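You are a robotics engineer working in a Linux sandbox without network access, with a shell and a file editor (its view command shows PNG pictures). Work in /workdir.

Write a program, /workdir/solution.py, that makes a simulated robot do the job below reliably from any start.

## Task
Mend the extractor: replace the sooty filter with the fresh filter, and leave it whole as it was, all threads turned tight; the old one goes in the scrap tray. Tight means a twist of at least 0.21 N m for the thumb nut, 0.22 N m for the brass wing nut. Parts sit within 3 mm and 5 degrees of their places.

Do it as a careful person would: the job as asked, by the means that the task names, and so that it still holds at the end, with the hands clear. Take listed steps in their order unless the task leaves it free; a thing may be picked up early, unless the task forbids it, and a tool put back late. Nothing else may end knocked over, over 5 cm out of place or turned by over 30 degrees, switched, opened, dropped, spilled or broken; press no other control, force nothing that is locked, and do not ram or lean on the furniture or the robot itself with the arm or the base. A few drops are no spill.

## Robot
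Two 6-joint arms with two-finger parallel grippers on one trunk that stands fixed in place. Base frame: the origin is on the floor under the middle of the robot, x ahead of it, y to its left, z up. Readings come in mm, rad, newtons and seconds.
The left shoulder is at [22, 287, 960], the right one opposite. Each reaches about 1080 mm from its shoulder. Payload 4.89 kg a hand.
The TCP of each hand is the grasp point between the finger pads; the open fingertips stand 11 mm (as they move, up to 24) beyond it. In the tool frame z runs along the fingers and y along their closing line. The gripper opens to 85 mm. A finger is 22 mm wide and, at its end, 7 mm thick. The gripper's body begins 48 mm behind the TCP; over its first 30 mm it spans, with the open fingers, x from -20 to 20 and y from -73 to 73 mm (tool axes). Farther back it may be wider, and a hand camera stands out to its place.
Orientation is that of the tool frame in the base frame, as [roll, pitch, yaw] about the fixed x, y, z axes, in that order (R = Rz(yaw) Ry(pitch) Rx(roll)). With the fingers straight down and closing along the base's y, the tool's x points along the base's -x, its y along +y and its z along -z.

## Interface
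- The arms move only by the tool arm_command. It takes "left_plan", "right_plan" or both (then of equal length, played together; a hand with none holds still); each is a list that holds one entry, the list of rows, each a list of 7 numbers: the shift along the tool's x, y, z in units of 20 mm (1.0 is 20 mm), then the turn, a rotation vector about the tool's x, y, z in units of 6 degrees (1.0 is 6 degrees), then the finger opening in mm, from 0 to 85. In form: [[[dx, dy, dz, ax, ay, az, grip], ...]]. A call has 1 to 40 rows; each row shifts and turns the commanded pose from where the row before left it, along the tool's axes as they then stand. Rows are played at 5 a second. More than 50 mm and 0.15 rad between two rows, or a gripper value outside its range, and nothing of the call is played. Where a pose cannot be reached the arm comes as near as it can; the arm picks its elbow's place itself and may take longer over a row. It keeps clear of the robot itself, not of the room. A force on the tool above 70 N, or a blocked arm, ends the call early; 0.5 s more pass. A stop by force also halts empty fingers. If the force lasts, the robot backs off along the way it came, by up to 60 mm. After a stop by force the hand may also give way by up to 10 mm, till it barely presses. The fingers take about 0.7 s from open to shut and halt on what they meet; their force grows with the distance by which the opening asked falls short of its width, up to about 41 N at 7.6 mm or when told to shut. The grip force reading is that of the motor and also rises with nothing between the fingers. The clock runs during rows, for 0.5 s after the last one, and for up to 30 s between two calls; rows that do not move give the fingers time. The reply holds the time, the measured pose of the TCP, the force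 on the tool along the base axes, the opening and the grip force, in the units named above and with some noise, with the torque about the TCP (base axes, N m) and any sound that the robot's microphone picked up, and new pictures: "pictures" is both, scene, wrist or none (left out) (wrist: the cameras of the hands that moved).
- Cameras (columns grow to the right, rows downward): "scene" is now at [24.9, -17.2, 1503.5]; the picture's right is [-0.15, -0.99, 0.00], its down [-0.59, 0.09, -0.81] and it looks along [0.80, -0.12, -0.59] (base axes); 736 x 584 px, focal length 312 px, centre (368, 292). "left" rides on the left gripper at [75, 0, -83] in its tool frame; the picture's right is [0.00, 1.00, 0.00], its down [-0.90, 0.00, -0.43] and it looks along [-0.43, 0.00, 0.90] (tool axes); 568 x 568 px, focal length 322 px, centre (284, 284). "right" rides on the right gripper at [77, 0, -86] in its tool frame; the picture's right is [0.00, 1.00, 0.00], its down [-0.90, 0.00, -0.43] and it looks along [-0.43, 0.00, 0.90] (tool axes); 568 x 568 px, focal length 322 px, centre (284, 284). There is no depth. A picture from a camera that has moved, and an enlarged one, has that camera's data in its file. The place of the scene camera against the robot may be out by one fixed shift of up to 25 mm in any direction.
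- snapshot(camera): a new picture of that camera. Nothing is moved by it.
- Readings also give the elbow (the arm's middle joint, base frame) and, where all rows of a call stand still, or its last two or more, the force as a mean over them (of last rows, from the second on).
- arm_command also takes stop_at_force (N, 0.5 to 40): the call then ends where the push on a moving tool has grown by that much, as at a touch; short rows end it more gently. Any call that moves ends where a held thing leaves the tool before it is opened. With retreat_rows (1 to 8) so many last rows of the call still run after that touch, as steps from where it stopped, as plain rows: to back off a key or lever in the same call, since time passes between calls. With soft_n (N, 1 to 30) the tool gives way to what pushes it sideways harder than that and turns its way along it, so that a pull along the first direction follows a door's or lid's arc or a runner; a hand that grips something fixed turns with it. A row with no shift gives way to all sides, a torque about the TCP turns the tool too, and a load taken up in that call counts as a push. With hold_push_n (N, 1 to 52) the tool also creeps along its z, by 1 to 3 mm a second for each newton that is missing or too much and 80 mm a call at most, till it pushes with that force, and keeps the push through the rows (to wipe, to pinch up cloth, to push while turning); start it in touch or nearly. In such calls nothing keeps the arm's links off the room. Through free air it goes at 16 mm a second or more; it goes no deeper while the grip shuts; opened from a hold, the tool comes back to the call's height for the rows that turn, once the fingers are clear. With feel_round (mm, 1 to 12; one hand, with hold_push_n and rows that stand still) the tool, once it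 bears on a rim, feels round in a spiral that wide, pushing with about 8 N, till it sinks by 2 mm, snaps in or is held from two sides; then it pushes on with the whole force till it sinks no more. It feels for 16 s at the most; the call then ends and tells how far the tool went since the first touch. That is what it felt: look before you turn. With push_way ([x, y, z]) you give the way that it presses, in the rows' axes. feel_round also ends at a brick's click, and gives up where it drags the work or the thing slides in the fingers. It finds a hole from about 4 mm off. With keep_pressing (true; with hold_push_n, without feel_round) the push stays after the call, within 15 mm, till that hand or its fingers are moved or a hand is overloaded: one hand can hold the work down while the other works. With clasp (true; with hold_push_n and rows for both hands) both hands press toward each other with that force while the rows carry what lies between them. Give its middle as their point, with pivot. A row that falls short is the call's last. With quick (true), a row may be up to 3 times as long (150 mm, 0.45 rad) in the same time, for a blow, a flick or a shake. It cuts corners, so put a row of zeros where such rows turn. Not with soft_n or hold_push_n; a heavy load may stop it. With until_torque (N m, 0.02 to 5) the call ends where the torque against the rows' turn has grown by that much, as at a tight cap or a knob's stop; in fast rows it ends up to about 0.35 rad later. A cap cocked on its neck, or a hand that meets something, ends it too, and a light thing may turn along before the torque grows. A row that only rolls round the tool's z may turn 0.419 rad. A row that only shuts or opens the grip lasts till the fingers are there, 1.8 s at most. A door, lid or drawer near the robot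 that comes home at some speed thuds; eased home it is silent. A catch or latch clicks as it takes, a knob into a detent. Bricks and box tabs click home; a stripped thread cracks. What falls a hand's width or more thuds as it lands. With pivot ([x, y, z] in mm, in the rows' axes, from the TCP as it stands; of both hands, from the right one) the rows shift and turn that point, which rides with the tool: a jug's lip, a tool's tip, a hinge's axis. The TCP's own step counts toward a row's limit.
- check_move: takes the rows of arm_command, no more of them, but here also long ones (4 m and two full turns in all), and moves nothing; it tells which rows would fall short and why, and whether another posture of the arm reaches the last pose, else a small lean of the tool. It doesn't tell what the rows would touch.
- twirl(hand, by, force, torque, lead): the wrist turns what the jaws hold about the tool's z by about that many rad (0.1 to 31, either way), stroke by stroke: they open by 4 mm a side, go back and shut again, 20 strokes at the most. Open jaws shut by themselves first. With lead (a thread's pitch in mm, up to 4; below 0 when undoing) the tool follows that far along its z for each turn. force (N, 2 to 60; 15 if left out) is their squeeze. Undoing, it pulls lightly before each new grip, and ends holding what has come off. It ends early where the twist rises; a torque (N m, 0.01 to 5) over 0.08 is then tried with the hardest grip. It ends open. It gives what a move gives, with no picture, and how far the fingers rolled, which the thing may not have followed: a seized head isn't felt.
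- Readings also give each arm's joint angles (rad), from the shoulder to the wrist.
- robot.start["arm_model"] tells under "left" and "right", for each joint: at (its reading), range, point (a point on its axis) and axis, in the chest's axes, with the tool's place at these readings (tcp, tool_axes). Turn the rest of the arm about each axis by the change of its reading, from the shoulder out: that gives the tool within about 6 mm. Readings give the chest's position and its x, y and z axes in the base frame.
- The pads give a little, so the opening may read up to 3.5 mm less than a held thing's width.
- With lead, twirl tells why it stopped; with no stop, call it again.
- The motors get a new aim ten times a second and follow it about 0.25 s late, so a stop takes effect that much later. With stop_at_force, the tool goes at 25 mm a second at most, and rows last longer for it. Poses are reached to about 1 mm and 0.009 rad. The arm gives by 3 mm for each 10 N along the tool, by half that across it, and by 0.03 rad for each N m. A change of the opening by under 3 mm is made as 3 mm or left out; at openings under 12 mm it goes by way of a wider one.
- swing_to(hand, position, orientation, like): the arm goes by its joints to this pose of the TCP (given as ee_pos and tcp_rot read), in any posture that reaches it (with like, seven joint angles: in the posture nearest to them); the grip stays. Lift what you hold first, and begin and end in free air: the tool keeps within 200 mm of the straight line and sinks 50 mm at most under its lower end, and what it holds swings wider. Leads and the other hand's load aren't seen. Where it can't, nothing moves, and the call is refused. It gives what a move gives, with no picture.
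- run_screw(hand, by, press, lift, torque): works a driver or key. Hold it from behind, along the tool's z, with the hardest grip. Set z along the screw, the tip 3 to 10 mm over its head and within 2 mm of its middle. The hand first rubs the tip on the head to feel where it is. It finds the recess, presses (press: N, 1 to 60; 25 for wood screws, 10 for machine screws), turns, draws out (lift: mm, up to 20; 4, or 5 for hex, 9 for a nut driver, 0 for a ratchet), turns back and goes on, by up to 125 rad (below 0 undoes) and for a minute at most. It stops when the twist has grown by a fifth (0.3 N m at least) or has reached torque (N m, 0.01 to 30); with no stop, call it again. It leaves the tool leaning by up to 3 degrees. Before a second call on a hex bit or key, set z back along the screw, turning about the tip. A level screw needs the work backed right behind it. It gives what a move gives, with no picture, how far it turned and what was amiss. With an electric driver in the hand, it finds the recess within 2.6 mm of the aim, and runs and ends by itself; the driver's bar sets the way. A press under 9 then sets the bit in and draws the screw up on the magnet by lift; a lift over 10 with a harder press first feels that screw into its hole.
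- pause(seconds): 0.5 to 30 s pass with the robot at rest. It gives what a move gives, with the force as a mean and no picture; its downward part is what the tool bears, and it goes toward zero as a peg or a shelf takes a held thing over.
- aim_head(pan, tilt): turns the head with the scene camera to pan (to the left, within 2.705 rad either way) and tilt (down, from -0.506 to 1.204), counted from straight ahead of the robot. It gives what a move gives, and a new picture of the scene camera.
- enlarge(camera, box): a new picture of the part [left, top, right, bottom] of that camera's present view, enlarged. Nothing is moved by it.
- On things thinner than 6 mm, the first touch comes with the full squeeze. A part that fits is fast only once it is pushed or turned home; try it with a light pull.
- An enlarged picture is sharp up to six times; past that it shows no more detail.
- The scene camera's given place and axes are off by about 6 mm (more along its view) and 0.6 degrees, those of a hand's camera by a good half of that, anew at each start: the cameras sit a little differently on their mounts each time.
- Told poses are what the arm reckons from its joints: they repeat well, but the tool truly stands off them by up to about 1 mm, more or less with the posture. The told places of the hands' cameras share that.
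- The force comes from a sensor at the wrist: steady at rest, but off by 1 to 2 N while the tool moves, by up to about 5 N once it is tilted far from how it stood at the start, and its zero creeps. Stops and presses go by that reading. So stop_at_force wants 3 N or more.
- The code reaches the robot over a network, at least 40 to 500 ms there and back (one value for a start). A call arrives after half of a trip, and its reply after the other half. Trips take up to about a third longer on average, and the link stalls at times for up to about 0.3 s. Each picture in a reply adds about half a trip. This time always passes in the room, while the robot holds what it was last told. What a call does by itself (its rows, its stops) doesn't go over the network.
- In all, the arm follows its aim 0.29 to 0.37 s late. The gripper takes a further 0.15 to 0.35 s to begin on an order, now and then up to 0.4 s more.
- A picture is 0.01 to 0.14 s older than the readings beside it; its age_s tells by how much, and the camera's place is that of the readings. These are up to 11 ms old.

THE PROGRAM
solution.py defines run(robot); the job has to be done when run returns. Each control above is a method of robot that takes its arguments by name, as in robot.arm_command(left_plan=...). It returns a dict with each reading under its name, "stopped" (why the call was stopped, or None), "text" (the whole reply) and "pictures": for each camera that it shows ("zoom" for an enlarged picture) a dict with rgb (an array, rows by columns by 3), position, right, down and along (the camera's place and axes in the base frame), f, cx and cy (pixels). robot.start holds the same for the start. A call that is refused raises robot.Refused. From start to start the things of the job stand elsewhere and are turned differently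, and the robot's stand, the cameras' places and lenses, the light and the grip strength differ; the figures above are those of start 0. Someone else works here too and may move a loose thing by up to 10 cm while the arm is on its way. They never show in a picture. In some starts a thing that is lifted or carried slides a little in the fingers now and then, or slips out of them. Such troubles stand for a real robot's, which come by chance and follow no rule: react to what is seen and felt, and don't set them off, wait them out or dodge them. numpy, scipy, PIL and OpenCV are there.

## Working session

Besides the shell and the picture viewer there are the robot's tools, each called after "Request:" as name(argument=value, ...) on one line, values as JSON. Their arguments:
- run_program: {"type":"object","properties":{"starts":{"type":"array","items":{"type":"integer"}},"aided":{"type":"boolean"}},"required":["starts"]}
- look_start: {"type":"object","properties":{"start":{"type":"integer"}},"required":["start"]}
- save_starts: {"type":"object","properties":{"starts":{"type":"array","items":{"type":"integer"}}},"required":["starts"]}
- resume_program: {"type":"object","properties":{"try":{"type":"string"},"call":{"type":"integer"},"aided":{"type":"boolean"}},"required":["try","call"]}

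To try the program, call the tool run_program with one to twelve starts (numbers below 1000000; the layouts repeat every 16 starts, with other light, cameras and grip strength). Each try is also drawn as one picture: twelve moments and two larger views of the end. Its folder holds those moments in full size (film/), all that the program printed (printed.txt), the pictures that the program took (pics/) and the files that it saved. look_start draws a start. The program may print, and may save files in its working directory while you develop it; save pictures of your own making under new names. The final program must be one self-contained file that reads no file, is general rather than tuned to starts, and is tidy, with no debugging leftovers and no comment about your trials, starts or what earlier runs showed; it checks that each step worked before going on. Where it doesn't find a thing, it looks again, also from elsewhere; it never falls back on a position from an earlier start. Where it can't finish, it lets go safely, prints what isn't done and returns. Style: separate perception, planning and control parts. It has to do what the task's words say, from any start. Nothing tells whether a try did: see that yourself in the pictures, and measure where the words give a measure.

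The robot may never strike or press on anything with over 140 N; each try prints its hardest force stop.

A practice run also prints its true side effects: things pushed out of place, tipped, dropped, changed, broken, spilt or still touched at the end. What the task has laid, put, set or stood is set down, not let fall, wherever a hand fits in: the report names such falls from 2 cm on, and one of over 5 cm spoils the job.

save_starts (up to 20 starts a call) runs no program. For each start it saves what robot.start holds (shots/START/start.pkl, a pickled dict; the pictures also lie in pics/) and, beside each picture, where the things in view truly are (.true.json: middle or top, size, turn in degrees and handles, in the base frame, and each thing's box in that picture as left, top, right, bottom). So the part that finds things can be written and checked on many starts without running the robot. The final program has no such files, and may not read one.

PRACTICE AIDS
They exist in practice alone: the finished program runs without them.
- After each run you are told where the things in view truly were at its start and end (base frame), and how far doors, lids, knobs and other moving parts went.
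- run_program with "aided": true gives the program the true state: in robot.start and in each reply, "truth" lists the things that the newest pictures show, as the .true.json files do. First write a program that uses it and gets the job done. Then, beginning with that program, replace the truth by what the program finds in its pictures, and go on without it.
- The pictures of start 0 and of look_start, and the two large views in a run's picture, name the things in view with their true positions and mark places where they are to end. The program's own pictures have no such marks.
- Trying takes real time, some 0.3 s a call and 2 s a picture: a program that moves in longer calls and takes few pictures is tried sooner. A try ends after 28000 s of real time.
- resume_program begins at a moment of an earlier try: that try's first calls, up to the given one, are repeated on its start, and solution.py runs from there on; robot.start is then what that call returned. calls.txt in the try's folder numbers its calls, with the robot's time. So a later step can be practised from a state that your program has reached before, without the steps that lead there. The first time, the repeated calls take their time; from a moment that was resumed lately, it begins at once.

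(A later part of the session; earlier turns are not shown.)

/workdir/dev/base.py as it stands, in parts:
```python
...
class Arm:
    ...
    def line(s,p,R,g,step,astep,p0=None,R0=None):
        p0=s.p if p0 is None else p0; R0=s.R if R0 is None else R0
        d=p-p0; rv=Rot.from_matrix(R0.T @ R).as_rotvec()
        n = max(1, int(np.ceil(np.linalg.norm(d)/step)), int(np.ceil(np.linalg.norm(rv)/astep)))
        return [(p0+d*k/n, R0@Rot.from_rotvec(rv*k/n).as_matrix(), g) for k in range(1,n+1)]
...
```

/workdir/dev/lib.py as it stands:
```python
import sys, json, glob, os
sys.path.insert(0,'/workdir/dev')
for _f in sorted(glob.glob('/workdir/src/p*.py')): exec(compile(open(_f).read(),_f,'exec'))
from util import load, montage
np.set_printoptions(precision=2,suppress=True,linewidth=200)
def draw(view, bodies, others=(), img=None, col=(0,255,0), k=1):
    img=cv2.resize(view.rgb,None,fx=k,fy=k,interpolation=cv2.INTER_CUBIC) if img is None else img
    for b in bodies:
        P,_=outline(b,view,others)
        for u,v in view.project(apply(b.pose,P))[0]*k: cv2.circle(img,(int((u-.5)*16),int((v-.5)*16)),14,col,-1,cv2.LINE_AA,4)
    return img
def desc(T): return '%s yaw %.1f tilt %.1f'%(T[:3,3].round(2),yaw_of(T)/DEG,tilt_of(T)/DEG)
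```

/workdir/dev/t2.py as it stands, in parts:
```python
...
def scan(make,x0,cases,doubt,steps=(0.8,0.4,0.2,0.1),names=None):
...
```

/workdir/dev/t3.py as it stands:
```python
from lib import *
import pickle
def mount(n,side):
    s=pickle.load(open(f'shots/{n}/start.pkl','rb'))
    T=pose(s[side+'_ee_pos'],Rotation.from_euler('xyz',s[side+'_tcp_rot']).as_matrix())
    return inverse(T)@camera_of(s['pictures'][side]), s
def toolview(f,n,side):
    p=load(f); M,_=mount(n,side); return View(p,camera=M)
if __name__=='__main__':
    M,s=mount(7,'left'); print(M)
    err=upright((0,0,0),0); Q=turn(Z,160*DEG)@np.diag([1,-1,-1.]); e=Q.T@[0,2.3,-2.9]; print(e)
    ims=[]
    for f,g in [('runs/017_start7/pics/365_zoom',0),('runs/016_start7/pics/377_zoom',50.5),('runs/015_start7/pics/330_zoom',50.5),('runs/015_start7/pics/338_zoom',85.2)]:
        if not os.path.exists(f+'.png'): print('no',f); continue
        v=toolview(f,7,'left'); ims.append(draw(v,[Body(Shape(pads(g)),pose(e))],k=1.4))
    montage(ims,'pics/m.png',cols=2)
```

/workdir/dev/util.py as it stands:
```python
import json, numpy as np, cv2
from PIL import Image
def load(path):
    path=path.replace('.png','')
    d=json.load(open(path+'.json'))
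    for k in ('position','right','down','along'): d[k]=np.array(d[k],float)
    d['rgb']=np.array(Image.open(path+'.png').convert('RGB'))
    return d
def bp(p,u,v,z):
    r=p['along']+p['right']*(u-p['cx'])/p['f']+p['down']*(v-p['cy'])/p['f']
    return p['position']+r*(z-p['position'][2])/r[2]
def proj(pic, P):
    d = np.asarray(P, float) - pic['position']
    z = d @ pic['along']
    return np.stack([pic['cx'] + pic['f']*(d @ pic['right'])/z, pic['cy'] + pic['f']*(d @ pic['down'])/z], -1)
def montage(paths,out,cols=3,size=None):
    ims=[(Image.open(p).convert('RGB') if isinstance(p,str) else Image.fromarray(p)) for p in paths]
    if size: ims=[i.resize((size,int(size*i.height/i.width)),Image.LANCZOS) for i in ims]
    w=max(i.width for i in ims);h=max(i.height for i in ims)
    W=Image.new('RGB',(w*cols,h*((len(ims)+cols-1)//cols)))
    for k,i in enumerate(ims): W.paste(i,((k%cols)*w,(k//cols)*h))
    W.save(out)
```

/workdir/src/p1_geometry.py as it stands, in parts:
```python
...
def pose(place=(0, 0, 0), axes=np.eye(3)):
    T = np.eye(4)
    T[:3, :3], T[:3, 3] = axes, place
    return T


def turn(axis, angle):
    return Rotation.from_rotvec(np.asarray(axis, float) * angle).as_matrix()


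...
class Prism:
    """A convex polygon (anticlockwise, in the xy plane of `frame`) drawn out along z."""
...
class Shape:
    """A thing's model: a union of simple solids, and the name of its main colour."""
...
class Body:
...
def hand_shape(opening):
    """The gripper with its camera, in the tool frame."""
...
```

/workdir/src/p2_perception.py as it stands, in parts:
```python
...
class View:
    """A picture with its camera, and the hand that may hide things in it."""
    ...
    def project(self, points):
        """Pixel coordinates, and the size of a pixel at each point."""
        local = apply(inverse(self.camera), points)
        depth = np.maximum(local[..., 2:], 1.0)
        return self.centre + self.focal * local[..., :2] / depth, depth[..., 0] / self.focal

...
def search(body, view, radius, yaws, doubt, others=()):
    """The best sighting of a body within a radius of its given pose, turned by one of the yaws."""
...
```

View /workdir/pics/m.png

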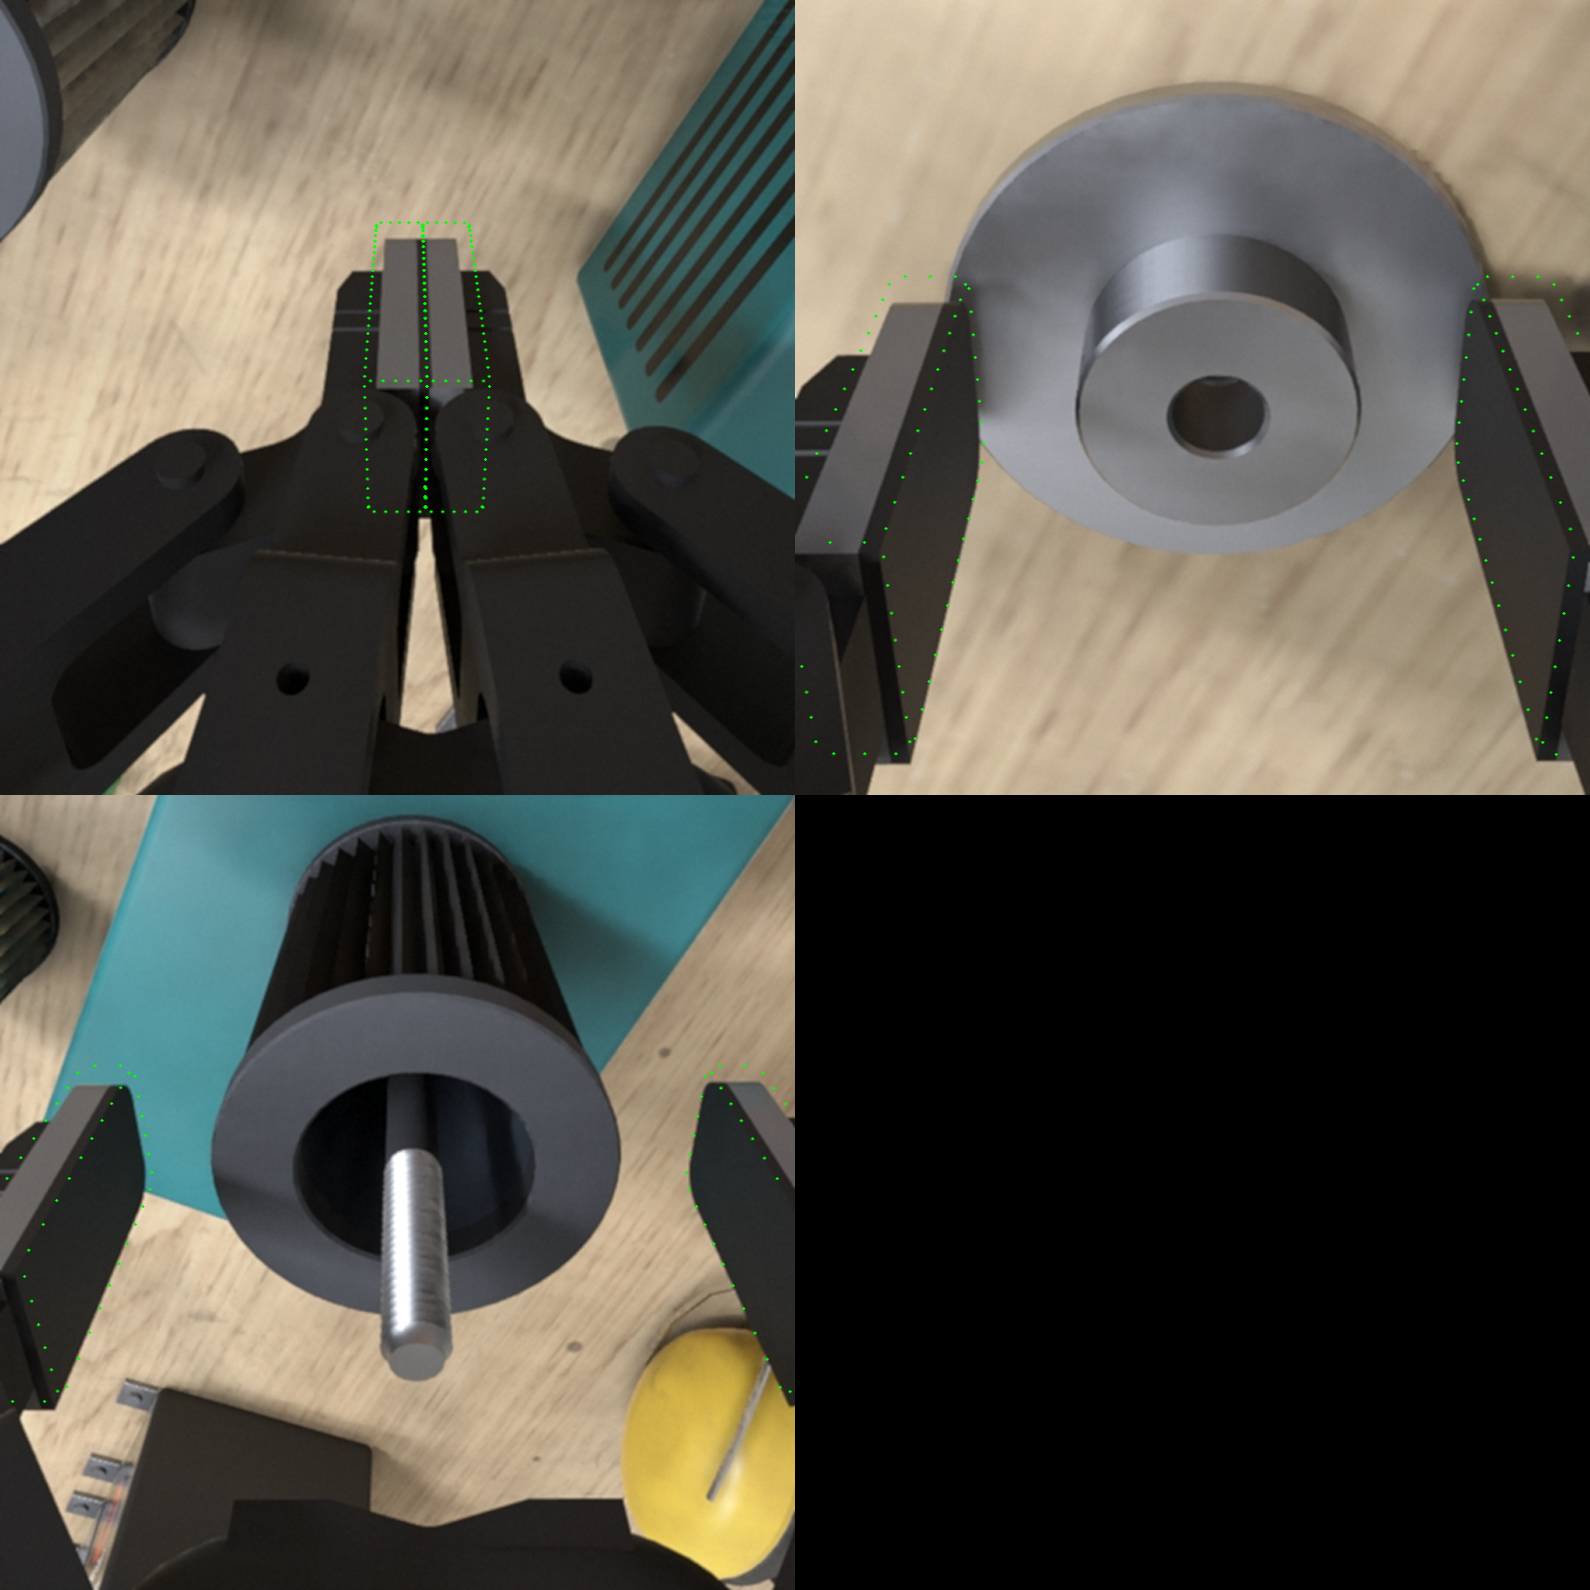

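```bash
cd /workdir; cat > dev/t4.py <<'E'
from lib import *
from t3 import *
from t2 import scan
def vis(x,c=None):
    y0,y1,y2,L,w=x; tip=8.5
    return Shape([box((-w,w),(s*a,s*b),(tip-L,tip)) for s in(-1,1) for a,b in((y0,y1),(y1,y2))])
links=Body(Shape(hand_shape(85).solids[2:8]),np.eye(4))
cases=[]
for f in ['runs/015_start7/pics/338_zoom','runs/017_start7/pics/373_zoom','runs/017_start7/pics/361_left']:
    v=toolview(f,7,'left'); v.hand=links; cases.append((v,pose((0.8,2.2,2.9)),0))
x,ps=scan(vis,[42.6,43.8,49.0,36,11],cases,[3,3,3,0,0,0],steps=(.4,.2,.1))
montage([draw(v,[Body(vis(x),P)],k=1.4) for (v,_,_),P in zip(cases,ps)][:2],'pics/m.png',cols=2)
E_=[]
for n in range(16):
    for side in('left','right'):
        M,s=mount(n,side); v=View(s['pictures'][side],M,links)
        best=max((fit(Body(vis(x),np.eye(4)),[v],[3,3,3,0,0,0],reach=4,start=pose(d)) for d in itertools.product((-3,0,3),repeat=3)),key=lambda s:s.support)
        E_.append(best.pose[:3,3]); print(n,side,best.pose[:3,3],round(best.support,2),end=' | ' if side=='left' else '\n')
print(np.mean(E_,0),np.std(E_,0))
E
python dev/t4.py
```

```text
start 0.7413428073406276
0.4 [42.6 43.8 49.  36.8 11. ] 0.749
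0.2 [42.4 43.8 49.  36.8 10.8] 0.788
0.1 [42.4 43.8 49.  36.8 10.8] 0.788
   [1.36 1.93 3.05] yaw 0.0 tilt 0.0
   [1.29 1.92 3.19] yaw 0.0 tilt 0.0
   [1.1  1.91 3.63] yaw 0.0 tilt 0.0
0 left [-4.84  2.34 -1.26] 0.48 | 0 right [ 2.32 -0.86 -3.72] 0.41
1 left [ 1.68 -3.65  3.47] 0.84 | 1 right [-1.87 -0.57  0.65] 0.87
2 left [ 0.3  -2.56  3.42] 0.86 | 2 right [ 0.97 -3.32  4.13] 0.83
3 left [1.63 1.4  3.95] 0.85 | 3 right [-1.38  3.28  3.89] 0.8
4 left [1.81 3.05 4.62] 0.84 | 4 right [-1.77  3.77 -2.75] 0.58
5 left [ 0.15 -4.12  3.65] 0.44 | 5 right [1.85 1.13 1.  ] 0.83
6 left [ 2.41 -0.66 -2.49] 0.84 | 6 right [-2.28  2.43  4.62] 0.85
7 left [1.33 1.9  3.19] 0.76 | 7 right [2.65 0.33 2.14] 0.83
8 left [ 0.78 -0.31  4.61] 0.61 | 8 right [-1.58  1.08  1.5 ] 0.83
9 left [2.   2.55 4.39] 0.84 | 9 right [ 3.37  4.03 -4.38] 0.83
10 left [3.87 1.82 1.04] 0.86 | 10 right [ 2.57  1.59 -0.27] 0.88
11 left [ 1.7  -0.03  2.68] 0.83 | 11 right [-2.41 -1.23  1.12] 0.81
12 left [ 2.63 -5.11  2.78] 0.81 | 12 right [ 3.91  2.6  -1.71] 0.81
13 left [ 1.19  3.26 -1.08] 0.86 | 13 right [ 0.92 -0.23  0.15] 0.87
14 left [-0.84 -1.78  1.09] 0.81 | 14 right [0.24 2.5  4.47] 0.84
15 left [ 1.55 -0.11 -4.21] 0.84 | 15 right [-1.53  0.19  3.73] 0.86
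[0.73 0.46 1.39] [2.03 2.37 2.78]
```

View /workdir/pics/m.png

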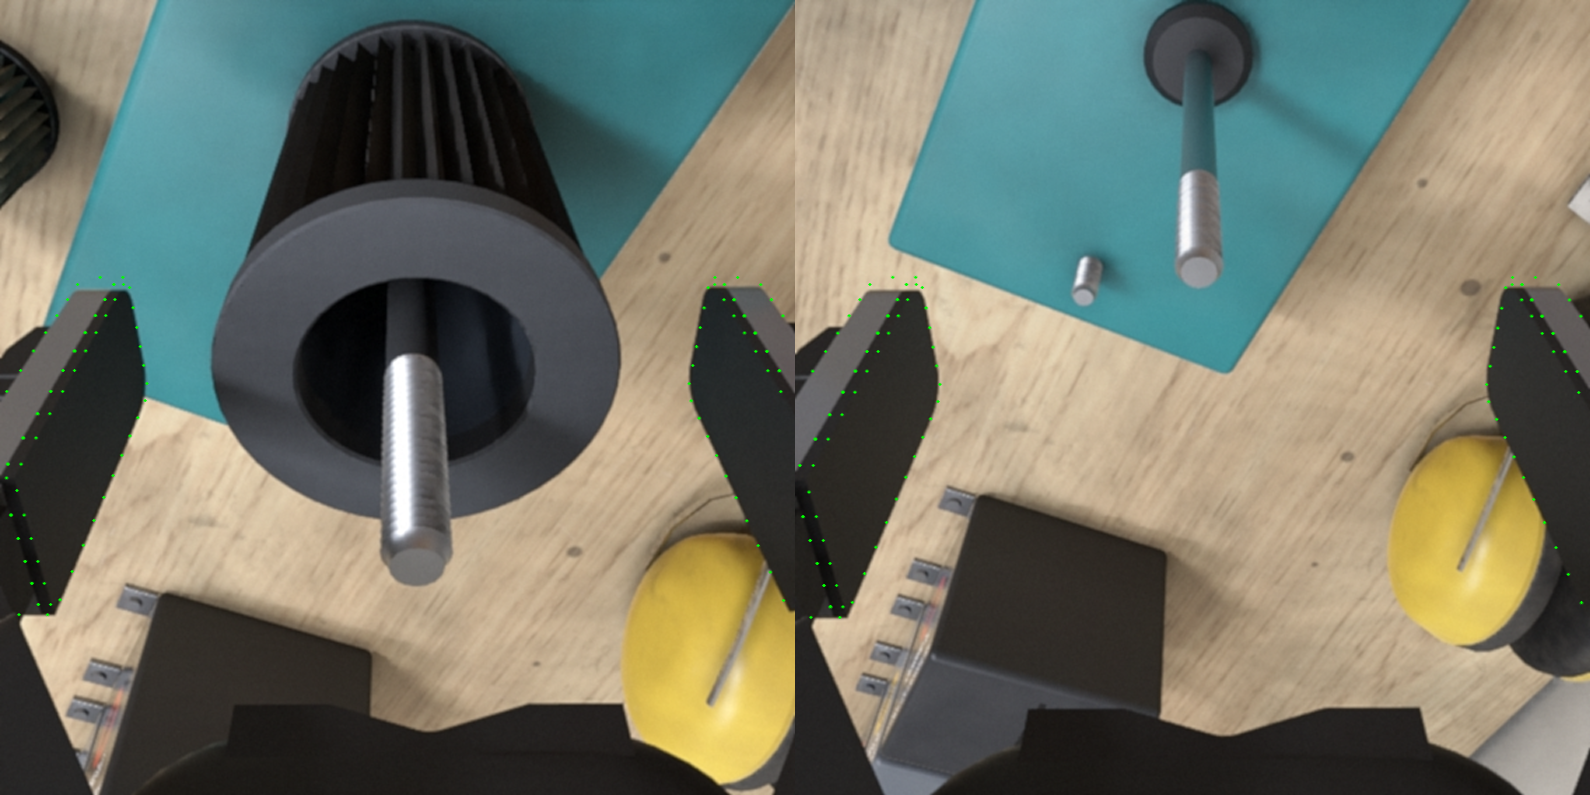

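```bash
cd /workdir; cat > dev/t5.py <<'E'
from lib import *
from t3 import *
# rectify the inner faces and the side face into the tool frame
ims=[]
for f,g,tip in [('runs/015_start7/pics/338_zoom',85.2,11),('runs/015_start7/pics/330_zoom',50.5,21)]:
    v=toolview(f,7,'left'); e=np.array([0.8,2.2,2.9]); k=12
    for s in(-1,1):
        xs,zs=np.meshgrid(np.arange(15,-15,-1/k),np.arange(tip+3,tip-43,-1/k))
        P=np.stack([xs,0*xs+s*g/2,zs],-1)+e
        uv=(v.project(P)[0]-.5).astype(np.float32); im=cv2.remap(v.rgb,uv,None,cv2.INTER_CUBIC)
        im=(255*(im/255.)**0.5).astype(np.uint8)
        for x in(-11,0,11): cv2.line(im,(int((15-x)*k),0),(int((15-x)*k),999),(0,255,0),1)
        for z in(0,-37.5): cv2.line(im,(0,int((3-z)*k)),(999,int((3-z)*k)),(0,255,0),1)
        ims.append(im)
montage(ims,'pics/m.png',cols=4)
E
python dev/t5.py
```

```text
(no output)
```

View /workdir/pics/m.png

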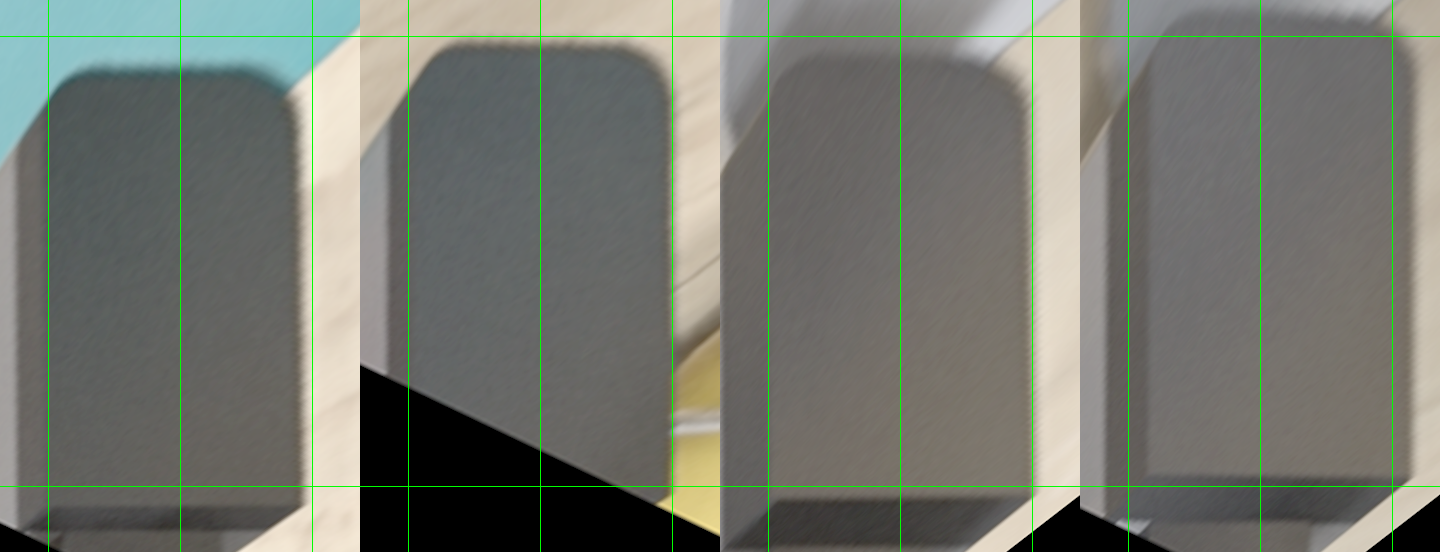

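```bash
cd /workdir; cat > dev/t4.py <<'E'
from lib import *
from t3 import *
from t2 import scan
def vis(x,c=None):
    y0,y1,y2,L,w,r=x; tip=10
    half=[(w,tip-L),(w,tip-r),(w-0.18*r,tip-0.43*r),(w-r,tip)]
    poly=half+[(-a,b) for a,b in half[::-1]]
    F=pose(axes=turn(X,np.pi/2))
    return Shape([Prism(poly,*sorted((s*a,s*b)),F) for s in(-1,1) for a,b in((y0,y1),(y1,y2))])
links=Body(Shape(hand_shape(85).solids[2:8]),np.eye(4))
cases=[]
for f in ['runs/015_start7/pics/338_zoom','runs/017_start7/pics/373_zoom']:
    v=toolview(f,7,'left'); v.hand=links; cases.append((v,pose((0.8,1.9,2.9)),0))
for n,side,e in[(2,'left',(0.3,-2.5,3.4)),(13,'right',(.9,-.2,.1)),(10,'right',(2.5,1.6,-.3)),(15,'left',(1.5,0,-4.2))]:
    M,s=mount(n,side); cases.append((View(s['pictures'][side],M,links),pose(e),0))
x,ps=scan(vis,[42.6,43.8,49.0,37,11,5],cases,[3,3,3,0,0,0],steps=(.4,.2,.1))
montage([draw(v,[Body(vis(x),P)],k=1.4) for (v,_,_),P in zip(cases,ps)][:1]+[draw(v,[Body(vis(x),P)],k=2.8)[600:1100,400:1195] for (v,_,_),P in zip(cases,ps)][3:4],'pics/m.png',cols=2)
E_=[]
for n in range(16):
    for side in('left','right'):
        M,s=mount(n,side); v=View(s['pictures'][side],M,links)
        best=max((search(Body(vis(x),pose((0,0,d))),v,7,[0],[2,2,2,0,0,0]) for d in (-4,0,4)),key=lambda s:s.support)
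        E_.append(best.pose[:3,3]); print(n,side,best.pose[:3,3],round(best.support,2),end=' | ' if side=='left' else '\n')
print(np.mean(E_,0),np.std(E_,0))
E
python dev/t4.py
```

```text
start 0.7628430869146241
0.4 [42.6 43.8 49.  37.  11.   5. ] 0.763
0.2 [42.4 43.8 49.  36.8 10.8  5. ] 0.782
0.1 [42.4 43.8 49.  36.8 10.8  5. ] 0.782
   [1.4  1.94 1.59] yaw 0.0 tilt 0.0
   [1.32 1.92 1.74] yaw 0.0 tilt 0.0
   [ 0.28 -2.59  3.95] yaw 0.0 tilt 0.0
   [ 0.91 -0.23  0.68] yaw 0.0 tilt 0.0
   [2.55 1.61 0.14] yaw 0.0 tilt 0.0
   [ 1.57 -0.11 -5.62] yaw 0.0 tilt 0.0
0 left [1.29 6.11 3.79] 0.41 | 0 right [-4.26 -5.61 -0.35] 0.84
1 left [ 1.65 -3.69  3.99] 0.7 | 1 right [-1.84 -0.57 -0.8 ] 0.86
2 left [ 0.28 -2.59  3.95] 0.73 | 2 right [ 0.94 -3.35  4.62] 0.69
3 left [1.59 1.39 4.43] 0.72 | 3 right [-1.36  3.24  0.57] 0.67
4 left [1.86 3.06 3.17] 0.83 | 4 right [-5.79  1.43 -0.8 ] 0.85
5 left [ 1.27 -4.76  3.38] 0.59 | 5 right [ 1.89  1.13 -0.47] 0.81
6 left [ 2.46 -0.65 -3.95] 0.85 | 6 right [-2.23  2.43  3.16] 0.85
7 left [1.36 1.91 1.7 ] 0.77 | 7 right [2.67 0.33 0.67] 0.82
8 left [ 0.84 -0.3   3.48] 0.56 | 8 right [-1.54  1.09  0.04] 0.86
9 left [2.02 2.56 2.93] 0.86 | 9 right [ 3.34  4.05 -4.03] 0.72
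10 left [ 3.9   1.82 -0.41] 0.87 | 10 right [ 2.6   1.59 -3.39] 0.73
11 left [ 1.72 -0.03  1.21] 0.86 | 11 right [-2.38 -1.24 -0.36] 0.81
12 left [ 2.66 -5.12  1.33] 0.8 | 12 right [ 3.96  2.61 -3.22] 0.84
13 left [ 1.23  3.27 -2.54] 0.83 | 13 right [ 0.94 -0.23 -1.32] 0.86
14 left [-0.8  -1.79 -0.38] 0.84 | 14 right [0.31 2.51 3.02] 0.82
15 left [ 1.54 -0.11 -3.98] 0.74 | 15 right [-1.5   0.18  0.56] 0.69
[0.64 0.33 0.63] [2.23 2.74 2.64]
```

View /workdir/pics/m.png

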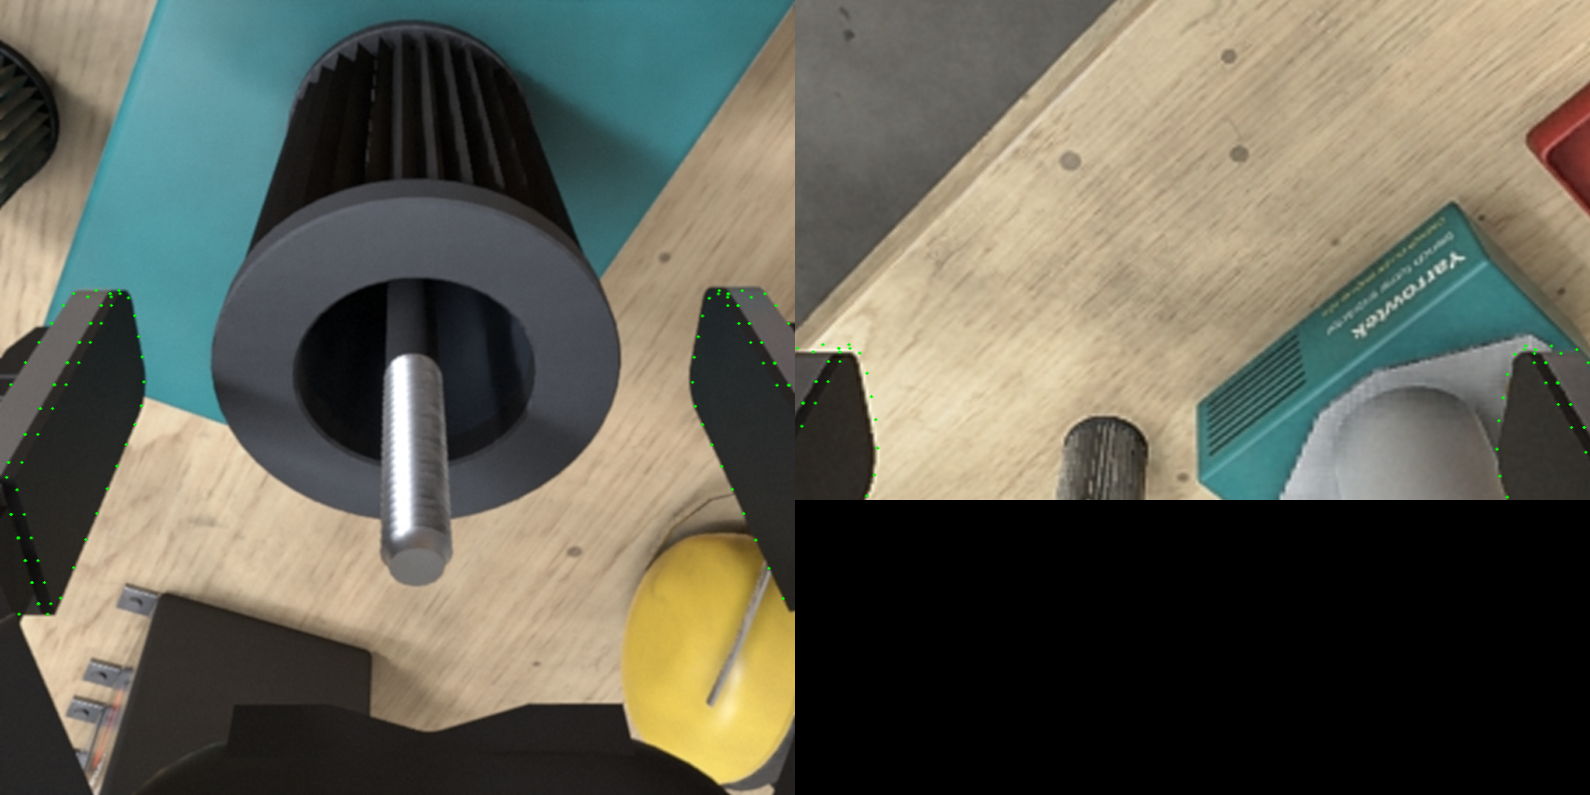

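```bash
cd /workdir; ls; ls src dev runs | head -100; cat src/p1_geometry.py
```

```text
dev
pics
runs
shots
solution.py
src
start0
dev:
base.py
col.py
e1.py
e10.py
e11.py
e12.py
e13.py
e14.py
e15.py
e16.py
e17.py
e2.py
e3.py
e4.py
e5.py
e6.py
e7.py
e8.py
e9.py
feas.py
hm.py
kin.py
lib.py
t1.py
t2.py
t3.py
t4.py
t5.py
top.py
util.py

runs:
002_start2
003_start2
004_start2
005_start2
006_start2
007_start2
008_start2
009_start2
010_start2
011_start2
012_start3
012_start7
013_start7
014_start7
015_start7
016_start7
017_start7
018_start7
019_start7
020_start7
021_start7
022_start7
023_start7
024_start7

src:
p1_geometry.py
p2_perception.py
"""Replace the filter of a bench fume extractor with a two-armed robot.

The file has five parts: geometry (poses and models of the things), perception
(poses from pictures), planning (reach, clearance, grasps, routes), control
(arm motions and hand skills) and the job itself. Units are mm, rad, N and N m.
"""
import itertools
from dataclasses import dataclass, field
from functools import cached_property, lru_cache

import cv2
import numpy as np
from scipy.spatial.transform import Rotation

# =============================================================================
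# Geometry
# =============================================================================

DEG = np.pi / 180
X, Y, Z = np.eye(3)


class Trouble(Exception):
    """A step did not work out."""


def pose(place=(0, 0, 0), axes=np.eye(3)):
    T = np.eye(4)
    T[:3, :3], T[:3, 3] = axes, place
    return T


def turn(axis, angle):
    return Rotation.from_rotvec(np.asarray(axis, float) * angle).as_matrix()


def upright(place, yaw=0.0):
    return pose(place, turn(Z, yaw))


def inverse(T):
    return pose(-T[:3, :3].T @ T[:3, 3], T[:3, :3].T)


def apply(T, points):
    return np.asarray(points, float) @ T[:3, :3].T + T[:3, 3]


def shifted(T, by):
    return pose(T[:3, 3] + by, T[:3, :3])


def place_of(T):
    return T[:3, 3].copy()


def yaw_of(T):
    return np.arctan2(T[1, 0] - T[0, 1], T[0, 0] + T[1, 1])


def tilt_of(T):
    return np.arccos(np.clip(T[2, 2], -1, 1))


def gap_between(A, B):
    return np.linalg.norm(A[:3, 3] - B[:3, 3])


def wrap(angle, period=2 * np.pi):
    return (angle + period / 2) % period - period / 2


def spread(start, end, spacing):
    """Points at even spacing on a line, without its ends."""
    count = max(1, int(round(np.linalg.norm(end - start) / spacing)))
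    return start + np.outer((np.arange(count) + 0.5) / count, end - start)


def lines(ends, spacing):
    """Points and tangents on straight edges."""
    runs = [spread(a, b, spacing) for a, b in ends]
    ways = [np.tile((b - a) / np.linalg.norm(b - a), (len(run), 1)) for (a, b), run in zip(ends, runs)]
    return list(zip(runs, ways))


class Frustum:
    """A cylinder or cut cone on the z axis through `at`, with an optional bore."""

    def __init__(self, low, high, radius, top_radius=None, bore=0.0, at=(0, 0)):
        self.low, self.high, self.bore = low, high, bore
        self.radii = (radius, radius if top_radius is None else top_radius)
        self.at = np.array([*at, 0.0])

    def distance(self, points):
        r = np.hypot(points[..., 0] - self.at[0], points[..., 1] - self.at[1])
        z = points[..., 2]
        radial = r - np.interp(z, (self.low, self.high), self.radii)
        if self.bore:
            radial = np.maximum(radial, self.bore - r)
        return np.maximum(radial, np.maximum(self.low - z, z - self.high))

    def ring(self, radius, height, spacing):
        angles = np.linspace(0, 2 * np.pi, max(10, int(2 * np.pi * radius / spacing)), endpoint=False)
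        out = np.c_[np.cos(angles), np.sin(angles), 0 * angles]
        return self.at + radius * out + height * Z, np.cross(Z, out)

    def contours(self, eye, spacing):
        found = [self.ring(r, z, spacing) for r, z in zip(self.radii, (self.low, self.high))]
        if self.bore:
            found += [self.ring(self.bore, z, spacing) for z in (self.low, self.high)]
        ex, ey, ez = eye - self.at
        slope = (self.radii[1] - self.radii[0]) / (self.high - self.low)
        ratio = (self.radii[0] + slope * (ez - self.low)) / max(np.hypot(ex, ey), 1e-6)
        if abs(ratio) < 1:
            for side in (-1, 1):
                out = turn(Z, np.arctan2(ey, ex) + side * np.arccos(ratio))[:, 0]
                ends = [self.at + r * out + z * Z for r, z in zip(self.radii, (self.low, self.high))]
                found += lines([ends], spacing)
        return found

    def skin(self, spacing):
        heights = np.linspace(self.low, self.high, 2 + int((self.high - self.low) / spacing))
        return np.vstack([self.ring(np.interp(z, (self.low, self.high), self.radii), z, spacing)[0] for z in heights])


class Prism:
    """A convex polygon (anticlockwise, in the xy plane of `frame`) drawn out along z."""

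    def __init__(self, corners, low, high, frame=np.eye(4)):
        corners = np.array(corners, float)
        sides = np.roll(corners, -1, 0) - corners
        normals = np.c_[sides[:, 1], -sides[:, 0], 0 * sides[:, 0]] / np.hypot(*sides.T)[:, None]
        self.faces = [apply(frame, np.c_[corners, np.full(len(corners), z)]) for z in (low, high)]
        self.normals = np.vstack([normals, -Z, Z]) @ frame[:3, :3].T
        self.offsets = np.sum(self.normals * np.vstack([self.faces[0], self.faces[0][0], self.faces[1][0]]), 1)

    def distance(self, points):
        return (points @ self.normals.T - self.offsets).max(-1)

    def contours(self, eye, spacing):
        ends = [pair for face in self.faces for pair in zip(face, np.roll(face, -1, 0))]
        return lines(ends + list(zip(*self.faces)), spacing)

    def skin(self, spacing):
        return np.vstack(self.faces + [points for points, _ in self.contours(None, spacing)])


def box(xs, ys, zs, frame=np.eye(4)):
    (x0, x1), (y0, y1) = sorted(xs), sorted(ys)
    return Prism([(x0, y0), (x1, y0), (x1, y1), (x0, y1)], *zs, frame)


class Shape:
    """A thing's model: a union of simple solids, and the name of its main colour."""

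    def __init__(self, solids, colour=None):
        self.solids, self.colour = solids, colour

    def distance(self, points):
        """Signed distance; too small, never too large, near corners."""
        return np.min([solid.distance(points) for solid in self.solids], 0)

    @cached_property
    def skin(self):
        return np.vstack([solid.skin(7.0) for solid in self.solids])

    @cached_property
    def middle(self):
        return (self.skin.min(0) + self.skin.max(0)) / 2

    @cached_property
    def size(self):
        return np.linalg.norm(self.skin - self.middle, axis=1).max()

    @cached_property
    def core(self):
        """Points well inside the main solid."""
        skin = self.solids[0].skin(7.0)
        skin = skin[np.linspace(0, len(skin) - 1, 40).astype(int)]
        return skin.mean(0) + 0.7 * (skin - skin.mean(0))


@dataclass
class Body:
    shape: Shape
    pose: np.ndarray

    def distance(self, points):
        return self.shape.distance(apply(inverse(self.pose), points))

    @property
    def middle(self):
        return apply(self.pose, self.shape.middle)


# The extractor's parts. Each origin is the middle of the part's underside.
DECK = 76.0
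STUD_OFFSET, STUD_TOP, ROD_TOP = 83.0, DECK + 18, DECK + 115
FLANGE, FILTER_HEIGHT, LID_HEIGHT = 4.0, 85.0, 16.0
PITCH = 1.5
TRAY_FLOOR = 4.0


def threaded_pin(x, top):
    return [Frustum(DECK, top - 1, 4.0, at=(x, 0)), Frustum(top - 1, top, 4.0, 3.0, at=(x, 0))]


def wing(yaw):
    outline = [(7, 3), (12, 4), (18, 11), (18, 20), (13.3, 21), (6.5, 11)]
    return Prism(outline, -2, 2, pose(axes=turn(Z, yaw) @ turn(X, np.pi / 2)))


CASE = Shape([box((-106.7, 106.7), (-64.2, 64.2), (0.8, DECK - 0.8))], 'teal')
HOUSING = Shape(CASE.solids + threaded_pin(0, ROD_TOP) + threaded_pin(-STUD_OFFSET, STUD_TOP)
                + threaded_pin(STUD_OFFSET, STUD_TOP), 'teal')
FLANGE_HALF = [(97.7, -8), (97.7, 8), (85.5, 18), (20, 53), (-20, 53), (-85.5, 18)]
COWL = Shape([Frustum(FLANGE, 124.3, 43), Frustum(124.3, 144, 43, 25.5), Frustum(144, 172, 25.5),
              Prism(FLANGE_HALF + [(-x, -y) for x, y in FLANGE_HALF], 0, FLANGE)], 'grey')
FILTER = Shape([Frustum(5, 80, 28, bore=17), Frustum(0, 5, 29, bore=17), Frustum(80, 85, 29, bore=17)], 'dark')
LID = Shape([Frustum(0, 4, 29, bore=5), Frustum(4, LID_HEIGHT, 14, bore=5)], 'grey')
THUMB_NUT = Shape([Frustum(5, 18, 15, bore=4.4), Frustum(0, 5, 9, bore=4.4)], 'dark')
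WING_NUT = Shape([Frustum(0, 10.5, 8.3, bore=4.4), wing(0), wing(np.pi)], 'brass')
TRAY = Shape([box((-57.5, 57.5), (-67.5, 67.5), (0, TRAY_FLOOR))]
             + [box((s * 54.5, s * 57.5), (-67.5, 67.5), (0, 30)) for s in (-1, 1)]
             + [box((-57.5, 57.5), (s * 64.5, s * 67.5), (0, 30)) for s in (-1, 1)], 'red')


def fingertip(opening):
    """How far the fingertips stand beyond the TCP."""
    return np.sqrt(57.4 ** 2 - (opening / 2 - 5.5) ** 2) - 32.9


def pads(opening):
    tip = fingertip(opening)
    return [box((-11, 11), (s * opening / 2, s * (opening / 2 + 7.5)), (tip - 37.5, tip)) for s in (-1, 1)]


def link(start, end, half_width):
    """A finger link between two (y, z) joints."""
    way = np.subtract(end, start)
    frame = pose((0, *start), turn(X, np.arctan2(-way[0], way[1])))
    return box((-half_width, half_width), (-6.5, 6.5), (-6, np.linalg.norm(way) + 6), frame)


@lru_cache(maxsize=None)
def hand_shape(opening):
    """The gripper with its camera, in the tool frame."""
    tip = fingertip(opening)
    y, z = opening / 2 + 7.7, tip - 44.6
    swing = np.arctan2(37, 43.9) - np.arctan2(y - 13.2, z + 77.5)
    knuckle_y = 30.6 + 31.5 * np.cos(swing) + 4.1 * np.sin(swing)
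    knuckle_z = -80 + 31.5 * np.sin(swing) - 4.1 * np.cos(swing)
    solids = pads(opening)
    for s in (-1, 1):
        solids += [box((-11, 11), (s * y, s * (y + 6.5)), (tip - 45, tip - 8)),
                   link((s * 13.2, -77.5), (s * y, z), 19.5),
                   link((s * knuckle_y, knuckle_z), (s * (y + 18), z - 5), 13.5)]
    camera = pose((78, 0, -90), turn(Y, -25.6 * DEG))
    return Shape(solids + [Frustum(-200, -90, 38.5), box((-30, 30), (-30, 30), (-90, -60)),
                           box((-53, -31), (-16, 16), (-113, -75)), box((-15, 15), (-15, 15), (-15, 15), camera)])
```

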